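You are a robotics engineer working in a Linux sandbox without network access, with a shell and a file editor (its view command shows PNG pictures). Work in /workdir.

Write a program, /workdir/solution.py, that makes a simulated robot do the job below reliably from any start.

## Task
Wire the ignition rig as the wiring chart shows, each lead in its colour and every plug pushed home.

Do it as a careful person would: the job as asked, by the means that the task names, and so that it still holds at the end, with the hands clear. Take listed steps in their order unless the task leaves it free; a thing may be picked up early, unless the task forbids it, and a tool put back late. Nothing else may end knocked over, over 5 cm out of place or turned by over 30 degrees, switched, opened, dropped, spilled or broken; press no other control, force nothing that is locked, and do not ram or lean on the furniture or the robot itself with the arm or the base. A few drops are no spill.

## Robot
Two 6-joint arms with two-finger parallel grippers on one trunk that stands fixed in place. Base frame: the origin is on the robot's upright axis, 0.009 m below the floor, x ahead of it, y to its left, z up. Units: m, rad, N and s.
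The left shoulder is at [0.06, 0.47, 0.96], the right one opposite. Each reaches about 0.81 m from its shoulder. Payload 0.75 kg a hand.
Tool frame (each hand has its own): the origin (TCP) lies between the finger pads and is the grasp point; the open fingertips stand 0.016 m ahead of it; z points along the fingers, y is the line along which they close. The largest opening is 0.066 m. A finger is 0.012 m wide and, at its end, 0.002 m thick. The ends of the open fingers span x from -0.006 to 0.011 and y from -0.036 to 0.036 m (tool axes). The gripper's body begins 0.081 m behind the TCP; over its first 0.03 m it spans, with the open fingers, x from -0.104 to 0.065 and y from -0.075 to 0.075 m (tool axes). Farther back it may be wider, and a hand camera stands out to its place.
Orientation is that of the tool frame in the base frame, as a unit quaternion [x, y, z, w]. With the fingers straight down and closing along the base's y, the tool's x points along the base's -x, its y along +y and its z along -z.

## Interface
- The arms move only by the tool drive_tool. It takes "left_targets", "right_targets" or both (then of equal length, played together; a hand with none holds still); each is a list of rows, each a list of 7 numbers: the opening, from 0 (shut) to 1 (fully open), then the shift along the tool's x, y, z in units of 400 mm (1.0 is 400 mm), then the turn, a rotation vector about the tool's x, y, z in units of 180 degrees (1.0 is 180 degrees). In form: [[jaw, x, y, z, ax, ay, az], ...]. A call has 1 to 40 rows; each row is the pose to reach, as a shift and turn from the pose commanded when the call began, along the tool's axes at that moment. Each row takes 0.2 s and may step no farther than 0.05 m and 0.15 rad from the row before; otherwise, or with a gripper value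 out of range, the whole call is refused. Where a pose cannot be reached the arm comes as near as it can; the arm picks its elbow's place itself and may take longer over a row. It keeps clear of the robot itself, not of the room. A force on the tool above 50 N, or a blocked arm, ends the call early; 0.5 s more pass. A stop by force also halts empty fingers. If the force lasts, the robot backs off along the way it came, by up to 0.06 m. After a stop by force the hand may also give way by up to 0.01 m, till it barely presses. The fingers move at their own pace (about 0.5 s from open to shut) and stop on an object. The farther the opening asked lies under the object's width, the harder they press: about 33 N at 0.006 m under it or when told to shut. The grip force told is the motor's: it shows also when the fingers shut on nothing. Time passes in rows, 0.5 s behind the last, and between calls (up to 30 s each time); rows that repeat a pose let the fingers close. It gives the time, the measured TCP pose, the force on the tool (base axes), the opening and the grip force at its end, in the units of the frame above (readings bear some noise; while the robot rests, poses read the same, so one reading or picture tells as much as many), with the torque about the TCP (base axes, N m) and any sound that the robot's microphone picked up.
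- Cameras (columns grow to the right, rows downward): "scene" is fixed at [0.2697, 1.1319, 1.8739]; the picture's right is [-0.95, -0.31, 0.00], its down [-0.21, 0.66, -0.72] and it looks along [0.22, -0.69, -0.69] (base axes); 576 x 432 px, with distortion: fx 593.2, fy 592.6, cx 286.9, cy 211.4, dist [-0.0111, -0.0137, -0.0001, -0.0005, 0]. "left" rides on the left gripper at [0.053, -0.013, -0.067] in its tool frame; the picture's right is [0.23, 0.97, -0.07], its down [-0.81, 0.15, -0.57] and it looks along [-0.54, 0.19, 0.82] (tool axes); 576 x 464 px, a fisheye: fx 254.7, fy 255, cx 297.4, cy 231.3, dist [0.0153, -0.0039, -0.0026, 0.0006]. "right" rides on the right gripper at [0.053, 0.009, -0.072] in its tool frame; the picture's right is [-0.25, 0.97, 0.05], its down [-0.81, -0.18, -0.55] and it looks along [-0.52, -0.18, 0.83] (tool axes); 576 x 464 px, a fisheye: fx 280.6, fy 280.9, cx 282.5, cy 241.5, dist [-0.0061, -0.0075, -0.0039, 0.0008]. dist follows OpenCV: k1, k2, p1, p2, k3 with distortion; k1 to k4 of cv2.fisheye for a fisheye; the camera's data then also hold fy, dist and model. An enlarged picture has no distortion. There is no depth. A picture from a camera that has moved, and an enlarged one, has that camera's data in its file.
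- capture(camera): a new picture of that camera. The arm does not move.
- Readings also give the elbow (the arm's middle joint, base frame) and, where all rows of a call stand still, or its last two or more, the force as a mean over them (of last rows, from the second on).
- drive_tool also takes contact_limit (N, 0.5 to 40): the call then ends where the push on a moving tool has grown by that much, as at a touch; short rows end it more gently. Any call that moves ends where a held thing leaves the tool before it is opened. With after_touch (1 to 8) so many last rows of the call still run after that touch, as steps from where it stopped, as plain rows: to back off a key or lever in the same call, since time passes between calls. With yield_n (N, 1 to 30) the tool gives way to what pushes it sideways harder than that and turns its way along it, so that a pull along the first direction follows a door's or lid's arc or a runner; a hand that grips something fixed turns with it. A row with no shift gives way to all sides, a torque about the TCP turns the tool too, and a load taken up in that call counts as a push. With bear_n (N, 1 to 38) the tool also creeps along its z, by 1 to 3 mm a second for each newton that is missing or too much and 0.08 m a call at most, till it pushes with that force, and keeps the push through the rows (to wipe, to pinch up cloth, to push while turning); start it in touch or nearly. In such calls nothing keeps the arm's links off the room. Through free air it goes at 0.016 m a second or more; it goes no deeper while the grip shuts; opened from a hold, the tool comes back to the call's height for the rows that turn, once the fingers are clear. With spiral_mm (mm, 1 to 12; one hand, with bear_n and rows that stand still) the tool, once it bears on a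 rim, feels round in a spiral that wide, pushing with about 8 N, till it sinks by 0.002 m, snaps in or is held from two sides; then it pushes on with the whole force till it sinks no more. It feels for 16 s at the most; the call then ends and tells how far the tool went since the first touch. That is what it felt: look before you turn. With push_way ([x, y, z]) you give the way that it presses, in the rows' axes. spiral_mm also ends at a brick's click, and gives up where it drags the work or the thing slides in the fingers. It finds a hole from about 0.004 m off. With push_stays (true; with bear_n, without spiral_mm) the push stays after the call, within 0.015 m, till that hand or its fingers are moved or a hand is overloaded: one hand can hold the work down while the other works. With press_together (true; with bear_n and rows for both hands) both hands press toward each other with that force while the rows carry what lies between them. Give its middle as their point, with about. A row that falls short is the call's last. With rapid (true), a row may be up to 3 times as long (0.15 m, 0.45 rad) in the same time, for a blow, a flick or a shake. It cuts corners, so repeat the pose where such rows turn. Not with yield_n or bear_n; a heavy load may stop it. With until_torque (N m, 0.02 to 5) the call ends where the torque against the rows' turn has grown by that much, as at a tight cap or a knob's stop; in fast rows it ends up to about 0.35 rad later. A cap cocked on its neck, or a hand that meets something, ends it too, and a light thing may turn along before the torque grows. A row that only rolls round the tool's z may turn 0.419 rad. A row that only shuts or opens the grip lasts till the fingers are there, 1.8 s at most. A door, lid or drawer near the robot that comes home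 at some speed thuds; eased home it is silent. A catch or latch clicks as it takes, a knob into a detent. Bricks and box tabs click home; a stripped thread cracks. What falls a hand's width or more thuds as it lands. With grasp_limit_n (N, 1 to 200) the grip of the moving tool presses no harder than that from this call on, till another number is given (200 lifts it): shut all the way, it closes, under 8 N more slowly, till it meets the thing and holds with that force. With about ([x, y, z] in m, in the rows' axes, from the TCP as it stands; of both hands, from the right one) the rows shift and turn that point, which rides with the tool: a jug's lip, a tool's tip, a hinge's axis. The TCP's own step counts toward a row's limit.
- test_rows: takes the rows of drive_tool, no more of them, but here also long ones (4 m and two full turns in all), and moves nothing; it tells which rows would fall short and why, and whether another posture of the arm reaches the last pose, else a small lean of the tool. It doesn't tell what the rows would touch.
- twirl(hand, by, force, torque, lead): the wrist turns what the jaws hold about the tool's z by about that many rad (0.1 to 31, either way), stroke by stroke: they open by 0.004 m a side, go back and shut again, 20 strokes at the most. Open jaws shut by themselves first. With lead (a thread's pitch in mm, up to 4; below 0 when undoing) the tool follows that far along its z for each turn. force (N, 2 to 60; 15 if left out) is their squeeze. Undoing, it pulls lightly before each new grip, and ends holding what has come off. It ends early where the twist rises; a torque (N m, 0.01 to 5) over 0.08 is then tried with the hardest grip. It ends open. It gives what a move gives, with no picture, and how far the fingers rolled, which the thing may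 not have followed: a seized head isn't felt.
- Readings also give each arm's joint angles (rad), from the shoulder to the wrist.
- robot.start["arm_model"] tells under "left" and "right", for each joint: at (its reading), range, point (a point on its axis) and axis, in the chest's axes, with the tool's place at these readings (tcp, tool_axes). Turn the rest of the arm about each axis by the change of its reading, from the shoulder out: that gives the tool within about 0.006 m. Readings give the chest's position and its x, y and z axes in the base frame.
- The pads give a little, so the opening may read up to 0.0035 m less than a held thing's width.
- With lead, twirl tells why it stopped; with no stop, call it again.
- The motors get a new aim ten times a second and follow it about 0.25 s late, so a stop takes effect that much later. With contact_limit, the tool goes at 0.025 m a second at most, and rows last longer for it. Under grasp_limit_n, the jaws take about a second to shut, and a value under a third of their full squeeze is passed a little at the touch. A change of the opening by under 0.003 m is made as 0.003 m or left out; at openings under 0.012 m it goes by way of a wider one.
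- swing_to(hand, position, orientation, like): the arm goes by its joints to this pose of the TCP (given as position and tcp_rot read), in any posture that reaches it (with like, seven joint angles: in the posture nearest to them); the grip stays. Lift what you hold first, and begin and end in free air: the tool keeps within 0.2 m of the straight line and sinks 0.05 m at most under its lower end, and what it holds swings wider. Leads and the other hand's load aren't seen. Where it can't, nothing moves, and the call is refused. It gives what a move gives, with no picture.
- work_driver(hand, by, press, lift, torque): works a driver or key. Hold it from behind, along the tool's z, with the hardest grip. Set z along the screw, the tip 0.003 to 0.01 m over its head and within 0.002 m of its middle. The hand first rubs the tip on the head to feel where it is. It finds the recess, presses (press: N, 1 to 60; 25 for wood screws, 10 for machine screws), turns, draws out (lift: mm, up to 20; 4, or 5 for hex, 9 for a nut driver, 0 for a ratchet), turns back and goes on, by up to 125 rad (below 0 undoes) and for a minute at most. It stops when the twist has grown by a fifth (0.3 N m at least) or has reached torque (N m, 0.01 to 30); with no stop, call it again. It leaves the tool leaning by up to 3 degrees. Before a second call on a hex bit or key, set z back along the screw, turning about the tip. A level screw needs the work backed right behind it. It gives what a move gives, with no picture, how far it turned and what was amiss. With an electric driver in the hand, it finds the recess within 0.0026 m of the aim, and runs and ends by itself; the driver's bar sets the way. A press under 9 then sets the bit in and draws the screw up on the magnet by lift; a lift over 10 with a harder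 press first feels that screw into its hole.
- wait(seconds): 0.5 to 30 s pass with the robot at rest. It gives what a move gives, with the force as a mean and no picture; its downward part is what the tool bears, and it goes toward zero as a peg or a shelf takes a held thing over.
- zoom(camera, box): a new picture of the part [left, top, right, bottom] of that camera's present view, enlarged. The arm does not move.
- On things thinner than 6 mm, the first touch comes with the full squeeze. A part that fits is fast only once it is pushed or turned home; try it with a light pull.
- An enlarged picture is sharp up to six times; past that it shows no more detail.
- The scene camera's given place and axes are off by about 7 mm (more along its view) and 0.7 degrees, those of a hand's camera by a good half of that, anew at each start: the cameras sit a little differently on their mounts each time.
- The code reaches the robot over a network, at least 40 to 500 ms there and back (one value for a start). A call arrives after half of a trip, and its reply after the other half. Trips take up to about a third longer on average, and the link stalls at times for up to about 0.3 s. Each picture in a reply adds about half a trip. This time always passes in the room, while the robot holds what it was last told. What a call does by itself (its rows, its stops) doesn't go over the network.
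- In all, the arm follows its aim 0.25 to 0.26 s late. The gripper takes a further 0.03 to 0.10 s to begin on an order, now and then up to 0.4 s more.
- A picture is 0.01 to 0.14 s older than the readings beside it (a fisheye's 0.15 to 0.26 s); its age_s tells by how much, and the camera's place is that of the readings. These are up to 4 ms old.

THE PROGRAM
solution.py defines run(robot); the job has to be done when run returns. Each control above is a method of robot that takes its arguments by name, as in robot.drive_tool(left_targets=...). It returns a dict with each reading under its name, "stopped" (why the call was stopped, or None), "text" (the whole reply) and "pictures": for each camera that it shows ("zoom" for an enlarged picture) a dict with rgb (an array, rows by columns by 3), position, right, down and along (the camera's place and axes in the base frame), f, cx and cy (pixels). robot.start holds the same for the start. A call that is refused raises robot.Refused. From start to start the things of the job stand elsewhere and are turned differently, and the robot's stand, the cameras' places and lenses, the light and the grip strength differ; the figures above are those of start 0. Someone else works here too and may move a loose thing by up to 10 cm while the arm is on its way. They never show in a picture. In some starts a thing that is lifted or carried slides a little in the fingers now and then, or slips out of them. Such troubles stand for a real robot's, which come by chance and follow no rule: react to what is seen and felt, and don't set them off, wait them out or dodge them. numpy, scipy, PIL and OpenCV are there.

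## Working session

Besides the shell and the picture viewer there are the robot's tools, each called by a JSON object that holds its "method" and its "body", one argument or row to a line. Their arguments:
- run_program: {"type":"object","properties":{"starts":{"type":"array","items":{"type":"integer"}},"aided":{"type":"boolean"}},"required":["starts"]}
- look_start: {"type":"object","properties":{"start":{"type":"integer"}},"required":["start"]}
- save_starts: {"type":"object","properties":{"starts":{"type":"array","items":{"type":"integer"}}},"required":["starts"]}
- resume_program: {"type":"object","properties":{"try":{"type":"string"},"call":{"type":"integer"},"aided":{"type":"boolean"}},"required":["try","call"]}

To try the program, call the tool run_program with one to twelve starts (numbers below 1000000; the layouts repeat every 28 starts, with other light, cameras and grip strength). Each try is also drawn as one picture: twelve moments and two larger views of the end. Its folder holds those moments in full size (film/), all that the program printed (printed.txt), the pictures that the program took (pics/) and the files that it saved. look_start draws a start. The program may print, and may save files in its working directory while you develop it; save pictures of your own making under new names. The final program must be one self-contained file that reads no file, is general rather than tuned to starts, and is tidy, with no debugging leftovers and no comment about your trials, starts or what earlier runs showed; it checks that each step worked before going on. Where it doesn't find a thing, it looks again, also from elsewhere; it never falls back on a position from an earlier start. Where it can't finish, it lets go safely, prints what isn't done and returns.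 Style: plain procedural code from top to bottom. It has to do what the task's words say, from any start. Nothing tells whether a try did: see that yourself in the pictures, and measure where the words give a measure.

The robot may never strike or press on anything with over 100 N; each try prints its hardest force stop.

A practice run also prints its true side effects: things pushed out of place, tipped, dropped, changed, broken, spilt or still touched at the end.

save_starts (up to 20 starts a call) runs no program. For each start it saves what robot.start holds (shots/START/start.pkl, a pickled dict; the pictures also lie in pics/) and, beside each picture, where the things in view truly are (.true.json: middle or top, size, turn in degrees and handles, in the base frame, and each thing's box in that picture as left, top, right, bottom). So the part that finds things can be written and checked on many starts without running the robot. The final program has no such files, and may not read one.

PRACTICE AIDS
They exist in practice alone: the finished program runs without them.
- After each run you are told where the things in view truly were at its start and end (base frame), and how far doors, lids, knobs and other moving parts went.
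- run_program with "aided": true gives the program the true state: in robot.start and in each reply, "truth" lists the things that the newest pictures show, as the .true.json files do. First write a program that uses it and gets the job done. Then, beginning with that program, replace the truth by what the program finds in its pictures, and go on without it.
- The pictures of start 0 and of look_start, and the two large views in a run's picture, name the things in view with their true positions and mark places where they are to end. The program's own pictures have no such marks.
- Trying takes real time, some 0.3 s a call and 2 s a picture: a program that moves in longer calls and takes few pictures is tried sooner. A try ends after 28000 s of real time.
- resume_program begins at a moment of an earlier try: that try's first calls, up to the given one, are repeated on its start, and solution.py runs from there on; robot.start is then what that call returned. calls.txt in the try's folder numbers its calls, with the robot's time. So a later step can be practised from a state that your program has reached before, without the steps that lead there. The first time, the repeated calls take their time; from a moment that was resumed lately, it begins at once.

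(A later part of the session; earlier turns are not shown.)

View /workdir/v/a.png

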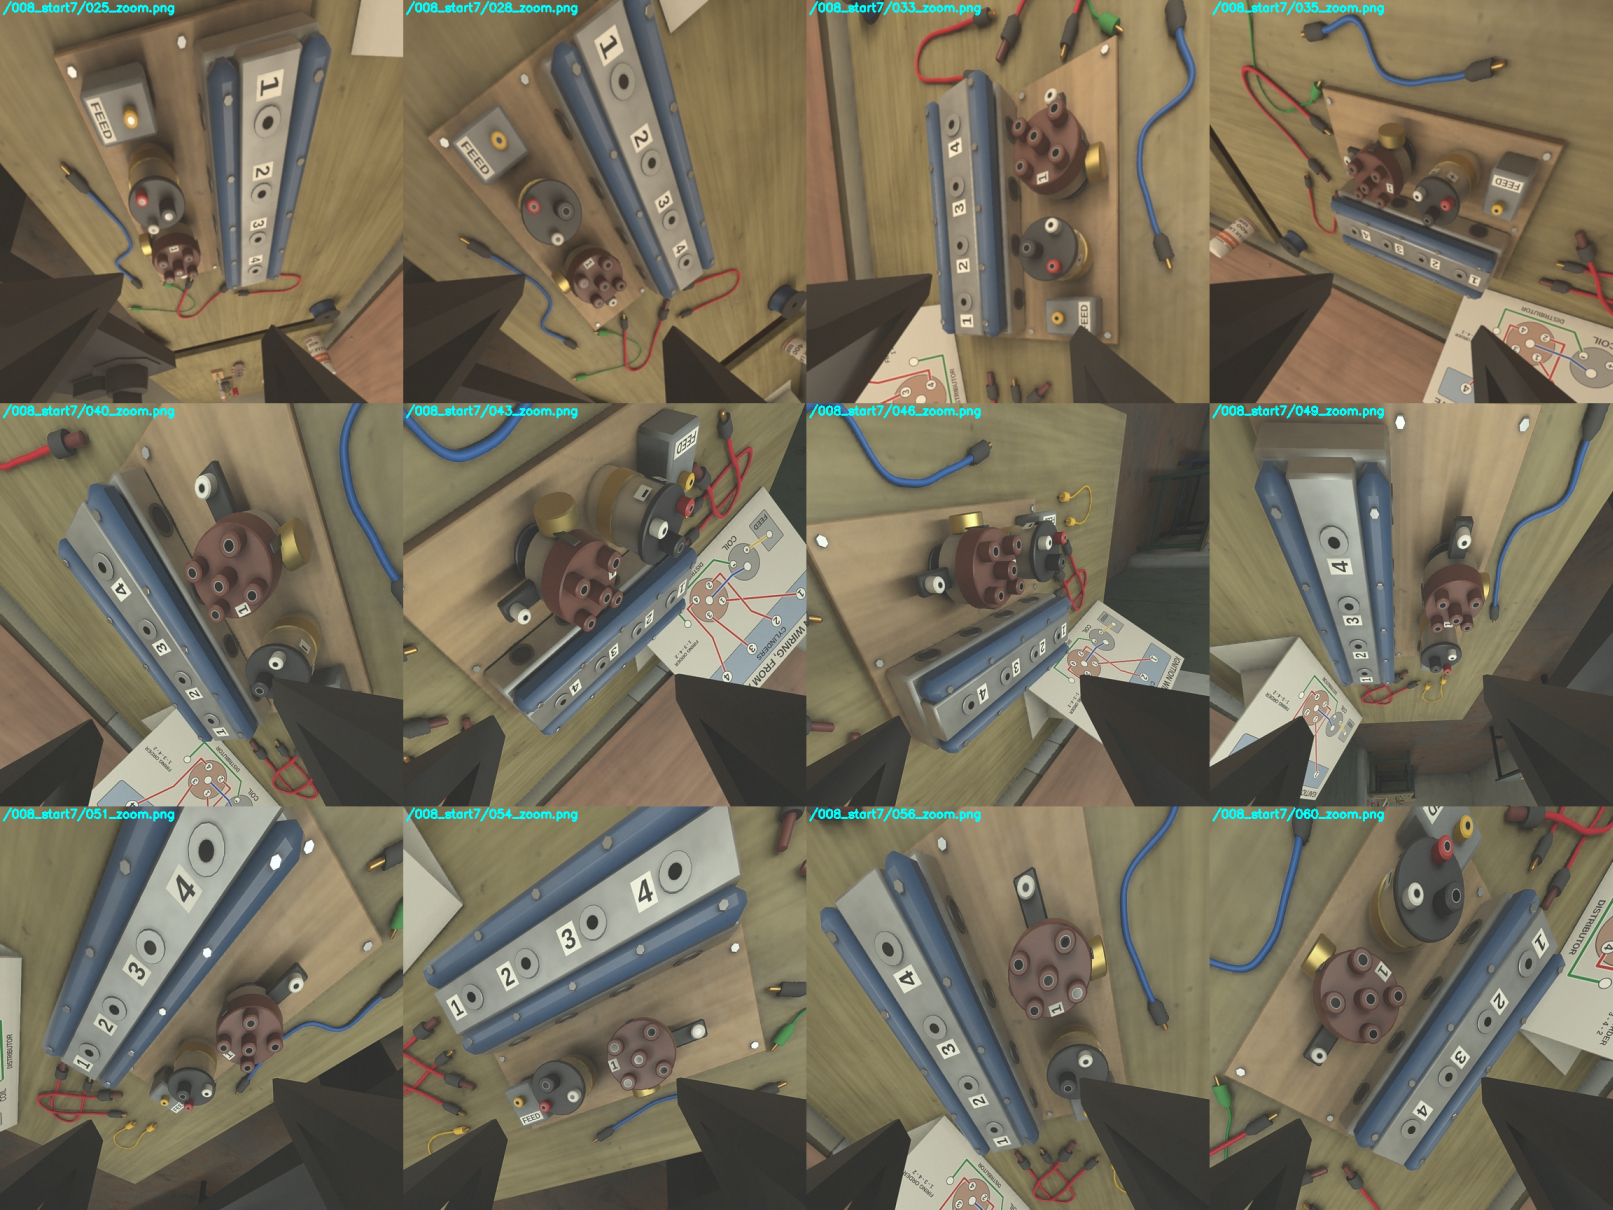

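```bash
cd /workdir && ls && ls src dev runs && cat src/10_head.py src/20_arm.py
```

```text
dev
pics
runs
shots
solution.py
src
start0
v
dev:
ba.py
ba2.py
base0.py
cal.py
cal2.py
cal3.py
charts.py
dbg.py
e1.py
e2.py
e3.py
e4.py
e5.py
model.pkl
mont.py
poses.pkl
seed.pkl
seed.py
stiff.py
t.py
util.py
vis0.py

runs:
003_start7
004_start23
005_start18
005_start4
005_start7
006_start23
007_start23
007_start4
008_start7

src:
10_head.py
20_arm.py
30_pictures.py
40_rig.py
60_setup.py
"""Wire the ignition rig as its chart shows.

The rig is found with the hand cameras and serves as the target on which both arms are calibrated.
Each lead is lifted by one plug, the other hand takes the plug that hangs down, and both plugs are
then steered into their sockets by sight and pushed home.
"""
import cv2
import numpy as np
from scipy.spatial.transform import Rotation

HANDS = ("left", "right")
OTHER = {"left": "right", "right": "left"}
SIDE = {"left": 1.0, "right": -1.0}
UP = np.array([0.0, 0.0, 1.0])

job = {}   # what is known of the rig and of the work done so far
arms = {}  # for each hand: its joints, its last command, its calibration and what it holds


class Trouble(Exception):
    """A step did not work."""


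# ---------------------------------------------------------------- geometry

def unit(v):
    v = np.asarray(v, float)
    return v / np.maximum(np.linalg.norm(v, axis=-1, keepdims=True), 1e-12)


def length(v):
    return np.linalg.norm(v, axis=-1)


def angle_between(a, b):
    return np.arccos(np.clip(np.sum(unit(a) * unit(b), axis=-1), -1, 1))


def about(axis, angle):
    """Rotation matrices about x, y or z (0, 1 or 2)."""
    angle = np.asarray(angle, float)
    i, j = (axis + 1) % 3, (axis + 2) % 3
    R = np.zeros(angle.shape + (3, 3))
    R[..., axis, axis] = 1
    R[..., i, i] = R[..., j, j] = np.cos(angle)
    R[..., j, i] = np.sin(angle)
    R[..., i, j] = -np.sin(angle)
    return R


def rotation(vector):
    return Rotation.from_rotvec(vector).as_matrix()


def turn_of(R):
    return Rotation.from_matrix(R).as_rotvec()


def turn_onto(a, b):
    """The least rotation that takes direction a to direction b."""
    return rotation(unit(np.cross(a, b)) * angle_between(a, b))


def axes(z, x):
    """Rotation matrices with this z axis and the x axis as near to x as it can be."""
    z = unit(z)
    y = unit(np.cross(z, x))
    return np.stack(np.broadcast_arrays(np.cross(y, z), y, z), axis=-1)


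def pose(R, p):
    T = np.zeros(np.broadcast_shapes(np.shape(R)[:-2], np.shape(p)[:-1]) + (4, 4))
    T[..., :3, :3] = R
    T[..., :3, 3] = p
    T[..., 3, 3] = 1
    return T


def shifted(T, by):
    return pose(T[..., :3, :3], T[..., :3, 3] + by)


def nudged(T, d):
    """The pose T moved by the shift d[:3] and the turn d[3:] in its own axes."""
    return T @ pose(rotation(d[..., 3:]), d[..., :3])


def gap(A, B):
    """The nudge that takes pose A to pose B."""
    D = np.linalg.inv(A) @ B
    turn = turn_of(D[..., :3, :3].reshape(-1, 3, 3)).reshape(D.shape[:-2] + (3,))
    return np.concatenate([D[..., :3, 3], turn], axis=-1)


def placed(T, points):
    """Points given in the frame or frames T."""
    points = np.asarray(points, float)
    if points.ndim == 1:
        return T[..., :3, :3] @ points + T[..., :3, 3]
    return points @ np.swapaxes(T[..., :3, :3], -1, -2) + T[..., None, :3, 3]


def heading(angle):
    return about(2, angle)[..., 0]


def slopes(function, x, step):
    """A function's value and its derivatives by each part of x."""
    value = function(x)
    return value, np.stack([(function(x + d) - value) / step for d in np.eye(len(x)) * step], axis=-1)


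# ---------------------------------------------------------------- the arms' kinematics

UPPER_ARM, FOREARM, HAND_LENGTH, ARM_BEND = 0.30584, 0.3, 0.19975, 0.19596
JOINTS = [0, 1, 3, 4, 5, 6]  # the readings' third joint is fixed


def chain(hand, q):
    """Elbow, wrist and tool pose at the joint angles q."""
    q = np.asarray(q, float)
    spin = -SIDE[hand]
    waist = about(2, spin * q[..., 0])
    elbow = arms[hand]["shoulder"] + (waist @ about(1, q[..., 1] + ARM_BEND))[..., 2] * UPPER_ARM
    fore = waist @ about(1, q[..., 1] + q[..., 2])
    wrist = elbow + fore[..., 2] * FOREARM
    R = fore @ about(2, spin * q[..., 3]) @ about(1, q[..., 4]) @ about(2, spin * q[..., 5])
    return elbow, wrist, pose(R, wrist + R[..., 2] * HAND_LENGTH)


def lean_of(hand, errors):
    """How the whole arm leans about its shoulder."""
    R = rotation([errors[6], errors[7], 0])
    return pose(R, arms[hand]["shoulder"] - R @ arms[hand]["shoulder"])


def tool_pose(hand, q=None, errors=None):
    """Where the tool truly is at the joint readings q."""
    q = arms[hand]["q"] if q is None else q
    errors = arms[hand]["errors"] if errors is None else errors
    return lean_of(hand, errors) @ chain(hand, q + errors[:6])[2]


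def mount_of(hand, errors=None):
    """The camera's true pose in the tool frame."""
    errors = arms[hand]["errors"] if errors is None else errors
    return nudged(arms[hand]["mount"], errors[8:])


def reach_for(hand, target, end):
    """The first three true joint angles that bring a point of the forearm's frame to the target."""
    target = target - arms[hand]["shoulder"]
    out = np.sqrt(np.maximum(target[..., 0] ** 2 + target[..., 1] ** 2 - end[..., 1] ** 2, 1e-4))
    waist = np.arctan2(target[..., 1], target[..., 0]) - np.arctan2(end[..., 1], out)
    link = np.hypot(end[..., 0], end[..., 2])
    far = np.minimum(np.hypot(out, target[..., 2]), UPPER_ARM + link - 0.002)
    slope = np.arctan2(out, target[..., 2])
    upper = slope - np.arccos(np.clip((UPPER_ARM ** 2 + far ** 2 - link ** 2) / (2 * UPPER_ARM * far), -1, 1))
    fore = slope + np.arccos(np.clip((link ** 2 + far ** 2 - UPPER_ARM ** 2) / (2 * link * far), -1, 1))
    fore = fore - np.arctan2(end[..., 0], end[..., 2])
    return np.stack([-SIDE[hand] * waist, upper - ARM_BEND, fore - upper + ARM_BEND], axis=-1)


def joints_for(hand, T):
    """The joint readings at which the tool truly has the pose T."""
    errors = arms[hand]["errors"]
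    spin = -SIDE[hand]
    T = np.linalg.inv(lean_of(hand, errors)) @ T
    q = reach_for(hand, T[..., :3, 3] - HAND_LENGTH * T[..., :3, 2], UP * FOREARM)
    M = np.swapaxes(about(2, spin * q[..., 0]) @ about(1, q[..., 1] + q[..., 2]), -1, -2) @ T[..., :3, :3]
    wrist = np.stack([spin * np.arctan2(M[..., 1, 2], M[..., 0, 2]), np.arccos(np.clip(M[..., 2, 2], -1, 1)),
                      spin * np.arctan2(M[..., 2, 1], -M[..., 2, 0])], axis=-1)
    return np.concatenate([q, wrist], axis=-1) - errors[:6]


def ease_of(hand, q):
    """How far (rad) a posture is from the joints' limits, a stretched arm and a straight wrist."""
    low, high = arms[hand]["range"].T
    ease = np.minimum(q - low, high - q).min(axis=-1) - 0.08
    return np.minimum(ease, np.minimum(q[..., 4] - 0.25, q[..., 2] - 0.5))


def way_between(hand, q0, q1, share):
    """Postures at these shares of the way: the TCP goes straight while the wrist's joints turn evenly."""
    errors = arms[hand]["errors"]
    share = np.asarray(share)[:, None]
    q = q0 + (q1 - q0) * share + errors[:6]
    start, end = chain(hand, np.array([q0, q1]) + errors[:6])[2][:, :3, 3]
    tcp = UP * FOREARM + (about(2, -SIDE[hand] * q[:, 3]) @ about(1, q[:, 4]))[..., 2] * HAND_LENGTH
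    q[:, :3] = reach_for(hand, start + (end - start) * share, tcp)
    return np.clip(q - errors[:6], *(arms[hand]["range"] + [0.05, -0.05]).T)


def joint_effects(hand, q):
    """The tool's shift and turn in base axes for each joint's turn (6 by 6)."""
    T = tool_pose(hand, q)
    local = gap(T, tool_pose(hand, q + np.eye(6) * 1e-5)).T / 1e-5
    return np.vstack([T[:3, :3] @ local[:3], T[:3, :3] @ local[3:]])


def sag_and_friction(hand, q):
    """How far (rad) each command has to lead its joint against the arm's weight and against friction."""
    elbow, wrist, T = chain(hand, q)
    out = heading(-SIDE[hand] * q[0])
    palm = wrist + T[:3, :3] @ [-0.012, 0, 0.09]
    fore = 0.38 * elbow + 0.62 * wrist
    on_elbow = (7.2 * (fore - elbow) + 7.8 * (palm - elbow)) @ out
    on_shoulder = on_elbow + 20.5 * (elbow - arms[hand]["shoulder"]) @ out
    on_roll = SIDE[hand] * 7.8 * unit(wrist - elbow) @ np.cross(palm - wrist, UP)
    sag = np.array([0, -2.7 * on_shoulder, -3.0 * on_elbow, -13 * on_roll, 0, 0])
    friction = np.array([4, 1.55 * abs(on_shoulder), 2.3 * abs(on_elbow), 3.5, 1.5, 4.5])
    return sag / 1000, friction / 1000


# ---------------------------------------------------------------- moving

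JAW_SPAN = 0.066


def read_pose(reply, hand):
    return pose(Rotation.from_quat(reply[hand + "_tcp_rot"]).as_matrix(), reply[hand + "_position"])


def take_readings(reply):
    """Keep a reply's readings; the joint angles are sharpened with the tool's pose."""
    weights = 1 / np.array([0.00012] * 3 + [0.0015] * 3)
    for hand in HANDS:
        q = np.array(reply[hand + "_joint angles"])[JOINTS]
        T = chain(hand, q)[2]
        J = gap(T, chain(hand, q + np.eye(6) * 1e-5)[2]).T / 1e-5 * weights[:, None]
        q += np.linalg.solve(J.T @ J + np.eye(6) / 0.0007 ** 2, J.T @ (gap(T, read_pose(reply, hand)) * weights))
        arms[hand].update(q=q, opening=reply[hand + "_opening"], force=np.array(reply[hand + "_wrist_force"]))
    return reply


def wait(seconds):
    return take_readings(job["robot"].wait(seconds=seconds))


def swing(hand, q):
    """Send the arm to a posture by an absolute order, so that its command is known from here on."""
    T = chain(hand, q)[2]
    take_readings(job["robot"].swing_to(
        hand=hand, position=T[:3, 3].tolist(), orientation=Rotation.from_matrix(T[:3, :3]).as_quat().tolist(),
        like=np.insert(q, 2, 0).tolist()))
    arms[hand].update(command=q, going=np.zeros(6))


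def send(commands, **options):
    """Play lists of joint commands, for one hand or both, as rows."""
    rows = {}
    for hand, postures in commands.items():
        arm = arms[hand]
        steps = gap(chain(hand, arm["command"])[2], chain(hand, postures)[2]) / ([0.4] * 3 + [np.pi] * 3)
        rows[hand + "_targets"] = [[min(arm["jaw"] / JAW_SPAN, 1.0), *step] for step in steps.tolist()]
    reply = take_readings(job["robot"].drive_tool(**rows, **options))
    for hand, postures in commands.items():
        arms[hand]["command"] = np.array(postures[-1])
    if reply["stopped"]:
        for hand in commands:
            swing(hand, arms[hand]["q"] + sag_and_friction(hand, arms[hand]["q"])[0])
        raise Trouble("the arm was stopped: %s" % reply["stopped"])
    return reply


def led(hand, way):
    """The commands under which the soft joints follow a way."""
    arm = arms[hand]
    commands = []
    for before, q in zip([arm["q"], *way], way):
        arm["going"] = np.clip(arm["going"] + (q - before) / 0.0008, -1, 1)
        sag, friction = sag_and_friction(hand, q)
        commands.append(q + sag + friction * arm["going"] + arm["trim"])
    return commands


def move(goals, pace=1.0):
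    """Take one hand or both to these postures, starting and ending gently."""
    starts = {hand: arms[hand]["q"] for hand in goals}
    count = 1
    for hand, goal in goals.items():
        T = chain(hand, way_between(hand, starts[hand], goal, np.linspace(0, 1, 21)))[2]
        steps = gap(T[:-1], T[1:]) * 20
        need = max(length(steps[:, :3]).max() / 0.022, length(steps[:, 3:]).max() / 0.075) / pace
        count = max(count, int(np.ceil(max(need, 2 * np.sqrt(need)))))
    legs = int(np.ceil(count / 40))
    t = np.linspace(0, 1, int(np.ceil(count / legs)) + 1)[1:]
    for leg in range(legs):
        share = (leg + t * t * (3 - 2 * t)) / legs
        send({hand: led(hand, way_between(hand, starts[hand], goal, share)) for hand, goal in goals.items()})
    for hand, goal in goals.items():
        arm = arms[hand]
        arm["trim"] = np.clip(arm["trim"] * (0.5 if count > 8 else 1) + 0.5 * (goal - arm["q"]), -0.012, 0.012)


def move_to(hand, T, within=None, pace=1.0):
    """Take the tool to a pose; with a tolerance, correct until the readings are that near."""
    q = joints_for(hand, T)
    if ease_of(hand, q) < -0.06:
        raise Trouble("a pose is out of the %s arm's reach" % hand)
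    for _ in range(5):
        move({hand: q}, pace)
        if within is None or length(tool_pose(hand)[:3, 3] - T[:3, 3]) < within:
            break


def set_jaw(hand, opening, **options):
    arms[hand]["jaw"] = opening
    send({hand: [arms[hand]["command"]] * 2}, **options)
```

```bash
cd /workdir && cat src/30_pictures.py src/40_rig.py src/60_setup.py
```

```text
# ---------------------------------------------------------------- pictures

def given_pose(picture):
    R = np.stack([picture["right"], picture["down"], picture["along"]], axis=1)
    return pose(Rotation.from_matrix(R).as_matrix(), picture["position"])


def look(hand, target, spread):
    """An undistorted picture toward a point; spread is the tangent of half the picture's angle."""
    lens = arms[hand]["lens"]
    camera = tool_pose(hand) @ mount_of(hand)
    ahead = placed(np.linalg.inv(camera), target)
    middle = ahead[:2] / max(ahead[2], 0.5 * length(ahead))
    size = np.array(lens["rgb"].shape[1::-1])
    half = np.full(2, spread * 0.7)
    centre = unit(middle) * np.arctan(length(middle))
    for _ in range(20):  # the box in the fisheye whose corners span the wanted square
        corners = centre + half * np.array([[-1, -1], [-1, 1], [1, -1], [1, 1]])
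        flat = unit(corners) * np.tan(np.minimum(length(corners), 1.2))[:, None]
        half = half * (2 * spread / np.ptp(flat, axis=0)) ** 0.4
        centre = centre + 0.25 * (middle - (flat.min(axis=0) + flat.max(axis=0)) / 2)
    low = np.clip((centre - half) * lens["f"] + [lens["cx"], lens["cy"]], 0, size - 40)
    high = np.clip((centre + half) * lens["f"] + [lens["cx"], lens["cy"]], low + 40, size)
    picture = job["robot"].zoom(camera=hand, box=[int(v) for v in (*low, *high)])["pictures"]["zoom"]
    return prepared(dict(rgb=picture["rgb"], f=picture["f"], centre=np.array([picture["cx"], picture["cy"]]) - 0.3,
                         pose=camera, hand=hand, q=arms[hand]["q"]))


def prepared(view):
    """Add the smoothed picture and its edge field (edge strength times the doubled edge angle)."""
    view["smooth"] = cv2.GaussianBlur(view["rgb"].astype(np.float32), (0, 0), 0.7)
    gx, gy = (cv2.Sobel(view["smooth"], -1, *order, scale=0.125) for order in ((1, 0), (0, 1)))
    xx, yy, xy = (gx * gx).sum(axis=2), (gy * gy).sum(axis=2), (gx * gy).sum(axis=2)
    strength = np.sqrt(xx + yy)
    view["field"] = np.dstack([xx - yy, 2 * xy]) / (strength * (strength + 12) + 1e-6)[..., None]
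    return view


def pixels(view, points, camera=None):
    local = placed(np.linalg.inv(view["pose"] if camera is None else camera), points)
    return local[..., :2] / np.maximum(local[..., 2:], 1e-3) * view["f"] + view["centre"]


def inside(view, uv, margin=2):
    return np.all((uv > margin) & (uv < np.array(view["rgb"].shape[1::-1]) - 1 - margin), axis=-1)


def sample(image, uv, border=cv2.BORDER_REPLICATE):
    return cv2.remap(image, np.clip(uv, -3e4, 3e4).astype(np.float32), None, cv2.INTER_LINEAR, borderMode=border)


def outline(view, points, tangents):
    """The pixels of points on an edge and the edge's normals in the picture."""
    uv = pixels(view, points)
    along = unit(pixels(view, points + tangents * 1e-5) - uv)
    return uv, along[:, ::-1] * [1, -1]


def outline_scores(view, uv, normals, reach):
    """How well an outline meets edges for each shift up to reach (columns, rows)."""
    ru, rv = reach
    field = cv2.copyMakeBorder(view["field"], rv, rv, ru, ru, cv2.BORDER_CONSTANT)
    scores = np.zeros((2 * rv + 1, 2 * ru + 1), np.float32)
    for (u, v), (a, b) in zip(np.rint(uv).astype(int), normals.astype(np.float32)):
        part = field[v:v + 2 * rv + 1, u:u + 2 * ru + 1]
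        scores += part[..., 0] * (a * a - b * b) + part[..., 1] * (2 * a * b)
    return scores / len(uv)


def peaks(scores, least, count, apart=5):
    """Columns and rows of the highest local maxima."""
    rows, columns = np.nonzero((scores >= cv2.dilate(scores, np.ones((apart, apart)))) & (scores > least))
    best = np.argsort(-scores[rows, columns])[:count]
    return np.stack([columns[best], rows[best]], axis=1)


def edges_near(view, uv, normals, reach):
    """The offset along each normal to the strongest edge within reach, and that edge's strength."""
    t = np.arange(-reach - 1, reach + 1.01, 0.5)
    profile = cv2.remap(view["smooth"], (uv[:, None] + normals[:, None] * t[:, None]).astype(np.float32), None,
                        cv2.INTER_CUBIC, borderMode=cv2.BORDER_REPLICATE)
    slope = length(profile[:, 2:] - profile[:, :-2])
    at = slope[:, 1:-1].argmax(axis=1) + 1
    before, top, after = (slope[np.arange(len(uv)), at + k] for k in (-1, 0, 1))
    between = np.clip(0.5 * (before - after) / np.minimum(before - 2 * top + after, -1e-3), -1, 1)
    return t[at + 1] + between * 0.5, top * (top >= np.maximum(before, after))


def outline_shift(view, uv, normals):
    """The small shift that lays a closed outline on its edges, and how well it then fits."""
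    shift = np.zeros(3)
    A = np.column_stack([normals, np.ones(len(uv))])
    for reach, slack in ((2, 1.5), (1.5, 0.7), (1.5, 0.4)):
        offset, strength = edges_near(view, uv + shift[:2] + normals * shift[2], normals, reach)
        weight = np.minimum(strength / 12, 1) / np.hypot(1, offset / slack)
        B = A.T * weight ** 2
        shift += np.linalg.solve(B @ A + np.eye(3) * 0.1, B @ offset)
    return shift[:2], weight.mean()


# ---------------------------------------------------------------- the rig
# The rig's frame lies on the bench under the middle of the row of cylinders, with x away from the
# distributor and y toward cylinder 1. Its measures are those of a rig of size 1.

SOCKETS = {name: np.array(place) / 1000 for name, place in {
    "cylinder 1": (0, 132, 108), "cylinder 2": (0, 44, 108), "cylinder 3": (0, -44, 108),
    "cylinder 4": (0, -132, 108), "far left tower": (-126.4, -24.1, 132), "far right tower": (-126.4, -68.1, 132),
    "near left tower": (-170.4, -24.1, 132), "near right tower": (-170.4, -68.1, 132),
    "centre tower": (-148.4, -46.1, 138.1), "coil tower": (-136.2, 71.6, 142.2), "coil plus": (-162.8, 94.1, 133),
    "coil minus": (-162.8, 49.1, 133), "feed": (-148.3, 158.6, 88), "points": (-148.3, -117.7, 88)}.items()}
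HOLES = {"long": 0.0063, "short": 0.0043, "bullet": 0.003}


def plug_for(socket):
    return "long" if "cylinder" in socket else "short" if "tower" in socket else "bullet"


def ring(radius, count=32):
    out = heading(np.arange(count) * 2 * np.pi / count)
    return out * radius, np.cross(UP, out)


def polygon(corners, count):
    sides = np.roll(corners, -1, axis=0) - corners
    share = (np.arange(count)[:, None] + 1) / (count + 1)
    return (corners[:, None] + sides[:, None] * share).reshape(-1, 3), np.repeat(unit(sides), count, axis=0)


def oblong(a, b):
    return polygon(np.array([[a, b, 0], [-a, b, 0], [-a, -b, 0], [a, -b, 0]]), 8)


# Flat marks by which the rig is seen: name, middle, outline and how exact (m) each is.
MARKS = [(name, place, ring(HOLES[plug_for(name)]), 0.0001) for name, place in SOCKETS.items()]
MARKS += [("label", (0, 0.1627 - 0.088 * k, 0.104), oblong(0.0131, 0.0101), 0.0001) for k in range(4)]
MARKS += [("label", (-0.1463, -0.0123, 0.1136), oblong(0.0068, 0.0054), 0.0001),
          ("label", (-0.181, 0.1586, 0.0726), oblong(0.0071, 0.0202), 0.0001)]
MARKS += [("bolt", (x, y, 0.0227), polygon(ring(0.006, 6)[0], 4), 0.0007) for x in (-0.0744, -0.2003)
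          for y in (-0.1903, 0.1903)]
MARKS += [("bolt", (x, 0.082 * k, 0.1144), polygon(ring(0.005, 6)[0], 4), 0.0007) for x in (-0.046, 0.046)
          for k in range(-2, 3)]

JOINT_PLAY = np.array([0.014, 0.002, 0.002, 0.004, 0.004, 0.004])
ERROR_SPREAD = np.array([0.02] * 3 + [0.06] * 3 + [0.005] * 2 + [0.004] * 3 + [0.007] * 3)
RIG_SPREAD = np.array([0.02, 0.02, 0.015, 0.05, 0.05])


def rig_frame(rig=None):
    x, y, z, yaw, size = job["rig"] if rig is None else rig
    return pose(about(2, yaw) * size, [x, y, z])


def on_rig(points):
    return placed(rig_frame(), points)


def bench():
    return job["rig"][2]


def size():
    return job["rig"][4]


def camera_spread(view):
    """The covariance of a calibrated camera's pose."""
    hand, q = view["hand"], view["q"]
    J = gap(tool_pose(hand, q) @ mount_of(hand), tool_pose(hand, q + np.diag(JOINT_PLAY) * 0.01) @ mount_of(hand))
    return J.T @ J * 1e4 + np.diag([0.0007] * 3 + [0.001] * 3) ** 2


def find_marks(view, spread):
    """Candidates for the marks in view: place, pixel, score, exactness (px) and the mark's number."""
    found = []
    for number, (name, middle, (points, tangents), exact) in enumerate(MARKS):
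        place = on_rig(middle)
        sight = place - view["pose"][:3, 3]
        if name in job["plugged"] or unit(sight)[2] > -0.2 or unit(sight) @ view["pose"][:3, 2] < 0.3:
            continue
        uv, normals = outline(view, on_rig(points + middle), tangents @ rig_frame()[:3, :3].T)
        if not inside(view, uv).all() or np.ptp(uv, axis=0).max() < 7:
            continue
        pixel, J = slopes(lambda d: pixels(view, place, nudged(view["pose"], d)), np.zeros(6), 1e-5)
        reach = np.clip(2.5 * np.sqrt(np.diag(J @ spread @ J.T)) + 3, 0, 150).astype(int)
        scores = outline_scores(view, uv, normals, reach)
        for peak in peaks(scores, 0.25, 3 if reach.max() > 8 else 1):
            shift, fit = outline_shift(view, uv + peak - reach, normals)
            if fit > 0.45:
                found.append((place, pixel + peak - reach + shift, scores[peak[1], peak[0]],
                              np.hypot(0.3, exact * view["f"] / length(sight)), number))
    return [np.array(column) for column in zip(*found)]


def agreeing_marks(misses, J, scores, exact, numbers, spread):
    """The best set of candidates that one camera pose explains, gathered greedily from several seeds."""
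    best, best_gain = [], 0
    noise = np.eye(2) * exact[:, None, None] ** 2
    for seed in np.argsort(-scores)[:12]:
        d, P, chosen, total = np.zeros(6), spread, [], 0
        while True:
            S = J @ P @ np.swapaxes(J, 1, 2) + noise
            miss = misses - J @ d
            unlikely = np.einsum("ni,nij,nj->n", miss, np.linalg.inv(S), miss)
            gain = 16 * scores - 0.5 * unlikely - 0.5 * np.log(np.linalg.det(S))
            gain[np.isin(numbers, numbers[chosen]) | (unlikely > 12)] = -99
            k = gain.argmax() if chosen else seed
            if chosen and gain[k] < 0:
                break
            K = P @ J[k].T @ np.linalg.inv(S[k])
            d, P, total = d + K @ miss[k], P - K @ J[k] @ P, total + gain[k]
            chosen.append(k)
        if total > best_gain:
            best, best_gain = chosen, total
    return best


def locate(view, spread=None):
    """Correct a view's camera pose by the rig's marks; gives the names of the marks that were used."""
    spread = camera_spread(view) if spread is None else spread
    start, search = view["pose"], spread
    for slack in (2.5, 0.5):
        candidates = find_marks(view, search)
        if candidates:
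            places, uv, scores, exact, numbers = candidates
            expected, J = slopes(lambda d: pixels(view, places, nudged(view["pose"], d)), np.zeros(6), 1e-5)
            chosen = agreeing_marks(uv - expected, J, scores, exact + slack, numbers, search)
        if not candidates or not chosen:
            view["pose"] = start
            return []
        d = gap(start, view["pose"])
        for _ in range(5):
            expected, J = slopes(lambda d: pixels(view, places[chosen], nudged(start, d)), d, 1e-5)
            miss = uv[chosen] - expected
            weight = 1 / (exact[chosen] ** 2 + np.minimum(length(miss), 6) ** 2 / 3)
            sureness = np.einsum("n,nia,nib->ab", weight, J, J)
            search = np.linalg.inv(sureness + np.linalg.inv(spread))
            d = d + search @ (np.einsum("n,nia,ni->a", weight, J, miss) - np.linalg.solve(spread, d))
        view.update(pose=nudged(start, d), sureness=sureness)
        search = np.linalg.inv(sureness / 25 + np.linalg.inv(spread))
    return [MARKS[k][0] for k in numbers[chosen]]


def spot_rig(view):
    """The rig's rough place and turn, from its two blue covers."""
    cell = 0.004
    X, Y = np.meshgrid(np.arange(0.25, 0.95, cell), np.arange(-0.5, 0.5, cell), indexing="ij")
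    colour = sample(view["smooth"], pixels(view, np.dstack([X, Y, X * 0 + bench() + 0.105])), cv2.BORDER_CONSTANT)
    blue = np.clip((colour[..., 2] - colour[..., 0]) / (colour.sum(axis=2) + 60), -0.02, 0.15)
    u, v = np.mgrid[-60:61, -60:61] * cell
    found = []
    for yaw in np.radians(np.arange(-60, 61, 2)):
        x, y = np.abs(u * np.cos(yaw) + v * np.sin(yaw)), np.abs(v * np.cos(yaw) - u * np.sin(yaw))
        covers, around = (x > 0.03) & (x < 0.06) & (y < 0.167), (x < 0.09) & (y < 0.2)
        scores = cv2.filter2D(blue, -1, (covers - around * covers.sum() / around.sum()).astype(np.float32))
        found.append((scores.max(), X.flat[scores.argmax()], Y.flat[scores.argmax()], yaw))
    _, x, y, yaw = max(found)
    return np.array([x, y, bench(), yaw, 1.0])


def camera_on_rig(hand, q, unknowns):
    """The camera's pose in the frame of a rig of size 1, for the unknowns of the calibration."""
    errors = unknowns[5:19] if hand == "left" else unknowns[19:]
    T = np.linalg.inv(rig_frame(unknowns[:5])) @ tool_pose(hand, q, errors) @ mount_of(hand, errors)
    return pose(T[..., :3, :3] * unknowns[4], T[..., :3, 3])


def calibrate(view):
    """Add a view of the rig to the fit of the rig's place and size and of both arms' errors."""
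    hand = view["hand"]
    x = np.concatenate([job["rig"], arms["left"]["errors"], arms["right"]["errors"]])
    expected, before = camera_on_rig(hand, view["q"], x), view["pose"]
    _, J = slopes(lambda x: gap(expected, camera_on_rig(hand, view["q"], x)), x, 1e-6)
    if len(locate(view, camera_spread(view) + 1.5 * J @ job["doubt"] @ J.T)) < 10:
        return False
    noise = camera_spread(view) / 4 + np.linalg.inv(view["sureness"])
    job["sightings"].append((hand, view["q"], nudged(expected, gap(before, view["pose"]) / ([size()] * 3 + [1] * 3)),
                             np.linalg.inv(np.linalg.cholesky(noise))))
    groups = [(h, *map(np.array, zip(*[s[1:] for s in job["sightings"] if s[0] == h])))
              for h in HANDS if any(s[0] == h for s in job["sightings"])]

    def misses(x):
        return np.concatenate([np.einsum("nij,nj->ni", W, gap(seen, camera_on_rig(h, q, x)))
                               for h, q, seen, W in groups])

    prior = 1 / np.concatenate([RIG_SPREAD, ERROR_SPREAD, ERROR_SPREAD]) ** 2
    for round_ in range(4):
        miss, J = slopes(misses, x, 1e-6)
        weight = 1 / (1 + (length(miss) / 4) ** 2 * (round_ > 0))
        job["doubt"] = np.linalg.inv(np.einsum("n,nia,nib->ab", weight, J, J) + np.diag(prior))
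        x = x - job["doubt"] @ (np.einsum("n,nia,ni->a", weight, J, miss) + prior * (x - np.pad(job["spotted"], (0, 28))))
    job["rig"], arms["left"]["errors"], arms["right"]["errors"] = x[:5], x[5:19], x[19:]
    return True


# ---------------------------------------------------------------- getting ready

def gaze(hand, eye, target, back):
    """The tool pose whose camera stands at eye and sees the target past the fingertips."""
    R = axes(np.asarray(target) - eye, back) @ about(1, 0.2)
    return pose(R, eye - R @ mount_of(hand)[:3, 3])


def rest_posture(hand):
    return joints_for(hand, pose(axes(-UP, [-1, 0, 0]), [0.33, 0.42 * SIDE[hand], 1.1]))


def begin(robot):
    """Take over both arms from where they start."""
    start = robot.start
    job.clear()
    job.update(robot=robot, rig=np.array([0.55, 0, 0.74, 0, 1]), plugged={}, sightings=[], chart=None,
               doubt=np.diag(np.concatenate([RIG_SPREAD, ERROR_SPREAD, ERROR_SPREAD]) ** 2))
    for hand in HANDS:
        model, lens = start["arm_model"][hand], start["pictures"][hand]
        arms[hand] = dict(shoulder=np.round(np.add(start["chest position"], model["point"][1]), 3), lens=lens,
                          range=np.array(model["range"])[JOINTS], errors=np.zeros(14), trim=np.zeros(6),
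                          jaw=JAW_SPAN, holds=None)
    take_readings(start)
    for hand in HANDS:
        arms[hand]["mount"] = np.linalg.inv(tool_pose(hand)) @ given_pose(arms[hand]["lens"])
    for hand in HANDS:
        swing(hand, rest_posture(hand))


def find_rig():
    """Look over the bench, from several places if need be, until the rig is recognised."""
    for hand, eye in (("left", (0.33, 0.1, 1.17)), ("right", (0.33, -0.1, 1.17)), ("left", (0.42, 0.25, 1.2)),
                      ("right", (0.42, -0.25, 1.2))):
        target = np.array([0.52, eye[1] / 3, 0.85])
        move({OTHER[hand]: rest_posture(OTHER[hand])})
        move_to(hand, gaze(hand, np.array(eye), target, [-1, 0, 0]))
        view = look(hand, target, 1.0)
        job["rig"] = job["spotted"] = spot_rig(view)
        if calibrate(view):
            return
    raise Trouble("the rig was not found")


def calibrate_arm(hand):
    """Look at the rig with the wrist turned in many ways."""
    s = SIDE[hand]
    move({OTHER[hand]: rest_posture(OTHER[hand])})
    good = 0
    for x, y, z, back in ((0.3, 0.05, 1.08, 2.2), (0.22, 0.15, 1.02, 3.3), (0.32, 0.3, 1.05, 3.2),
                          (0.45, 0.33, 1.1, 1.6), (0.53, 0.2, 1.12, 0.9), (0.45, 0.1, 1.14, 0.4),
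                          (0.4, 0.1, 1.12, 2.0), (0.36, 0.1, 1.1, 4.0), (0.27, 0.2, 1.12, 2.6),
                          (0.4, 0.25, 1.15, 2.4), (0.25, 0.0, 1.1, 3.0), (0.48, 0.25, 1.15, 1.3)):
        target = on_rig([-0.09, 0.02 * s, 0.1])
        T = gaze(hand, np.array([x, y * s + target[1] / 2, z]), target, heading(back * s))
        if good < 8 and ease_of(hand, joints_for(hand, T)) > 0:
            move_to(hand, T)
            good += calibrate(look(hand, target, 0.75))
    if good < 4:
        raise Trouble("the %s arm could not be calibrated" % hand)
```

```bash
cd /workdir && cat dev/e5.py dev/dbg.py dev/util.py dev/mont.py
```

```text
def run(robot):
    begin(robot);find_rig();log(job['rig'])
    for h in HANDS:
        calibrate_arm(h);log(job['rig'],len(job['sightings']),np.degrees(arms[h]['errors'][:8]),arms[h]['errors'][8:],np.sqrt(np.diag(job['doubt']))*1000)
    T=robot.start['truth'];log(bench(),[t for t in T if 'size' in t][:2])
    move({'right':rest_posture('right')})
    for nm in('short','long','yellow b'):
        c=[t for t in T if t['name'].startswith(nm) and t['centre'][1]>.1 and t['centre'][0]<.58]
        if not c: continue
        p=np.array(c[0]['centre']);h='left'
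        for d in([0,0,.14],[-.07,0,.12],[0,.07,.12],[.03,-.04,.14]):
            q=gaze(h,p+d,p,[-1,.5,0])
            if d[2]==.14 and d[0]==0: move_to(h,shifted(q,UP*.2))
            move_to(h,q,within=.001);look(h,p,.28)
        move_to(h,shifted(q,UP*.2))

# ---- practice-only logging
import pickle as _pk, time as _tm, traceback as _tb
np.set_printoptions(precision=4,suppress=True,linewidth=200)
_T0=_tm.time();_N=[0,0.0,None]
def log(*a):
    with open('log.txt','a') as f: print('[%d %.0fs]'%(_N[0],_N[1]),*a,file=f)
def _rec(kind,**k):
    with open('log.pkl','ab') as f: _pk.dump(dict(kind=kind,n=_N[0],t=_N[1],**k),f)
class _Proxy:
    def __init__(s,r): s._r=r;s.start=r.start;s.Refused=r.Refused
    def __getattr__(s,name):
        def f(**k):
            r=getattr(s._r,name)(**k);_N[0]+=1;_N[1]=r.get('time_s',_N[1]);_N[2]=r.get('truth',_N[2])
            if 'time_s' in r:
                _rec('call',name=name,reply={a:b for a,b in r.items() if a not in('pictures','text')})
                extra=[l for l in r['text'].split('\n') if not l.startswith(('time_s','left_','right_','chest','left j','right j'))]
                if extra: log('TEXT',extra)
            return r
        return f
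def _state():
    import copy
    return copy.deepcopy(({k:v for k,v in job.items() if k not in('robot','sightings')},{h:{k:(v if k!='lens' else {a:(b if a!='rgb' else np.zeros(b.shape[:2]+(0,))) for a,b in v.items()}) for k,v in arms[h].items()} for h in arms}))
_look=look
def look(hand,target,spread):
    import sys
    v=_look(hand,target,spread);fr=sys._getframe(1);who=[]
    while fr and fr.f_code.co_name!='run':
        if not fr.f_code.co_name.startswith('_'): who.append(fr.f_code.co_name)
        fr=fr.f_back
    v['n']=_N[0]
    _rec('view',who=who,target=target,spread=spread,state=_state(),truth=_N[2],view={k:(x if k!='rgb' else cv2.imencode('.png',x)[1]) for k,x in v.items() if k in('rgb','f','centre','pose','hand','q','n')})
    return v
_send=send
def send(commands,**o):
    r=_send(commands,**o);_rec('send',arms={h:{k:np.copy(arms[h][k]) for k in('q','command','going','trim','force','opening')} for h in commands});return r
_run=run
def run(robot):
    try: _run(_Proxy(robot))
    except Exception: log(_tb.format_exc());raise
    finally: log('END real %.0f cpu %.0f'%(_tm.time()-_T0,_tm.process_time()));_rec('end',state=_state(),truth=_N[2])
import sys,pickle,cv2,numpy as np,glob
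sys.path.insert(0,'/workdir/dev')
from mont import mont
def load(run):
    st,L=pickle.load(open(f'/workdir/runs/{run}/log.pkl','rb'))
    for r in L:
        for p in r['pictures'].values(): p['rgb']=cv2.imdecode(p['rgb'],1)
    return st,L
def save(name,im): cv2.imwrite(f'/workdir/v/{name}.png',im[...,::-1] if im.ndim==3 else im)
import cv2, numpy as np, sys
def mont(ims, cols, scale=1.0, labels=None):
    h=max(i.shape[0] for i in ims); w=max(i.shape[1] for i in ims)
    rows=(len(ims)+cols-1)//cols
    out=np.zeros((rows*h,cols*w,3),np.uint8)
    for k,i in enumerate(ims):
        i=i.copy()
        if i.ndim==2: i=cv2.cvtColor(i,cv2.COLOR_GRAY2BGR)
        if labels: cv2.putText(i,str(labels[k]),(4,16),0,0.55,(255,255,0),2)
        out[k//cols*h:k//cols*h+i.shape[0],k%cols*w:k%cols*w+i.shape[1]]=i
    if scale!=1: out=cv2.resize(out,None,fx=scale,fy=scale,interpolation=cv2.INTER_AREA if scale<1 else cv2.INTER_CUBIC)
    return out
if __name__=='__main__':
    out=sys.argv[1]; cols=int(sys.argv[2]); sc=float(sys.argv[3]); fs=sys.argv[4:]
    cv2.imwrite(out,mont([cv2.imread(f) for f in fs],cols,sc,[f.replace('pics/','')[-24:] for f in fs]))
```

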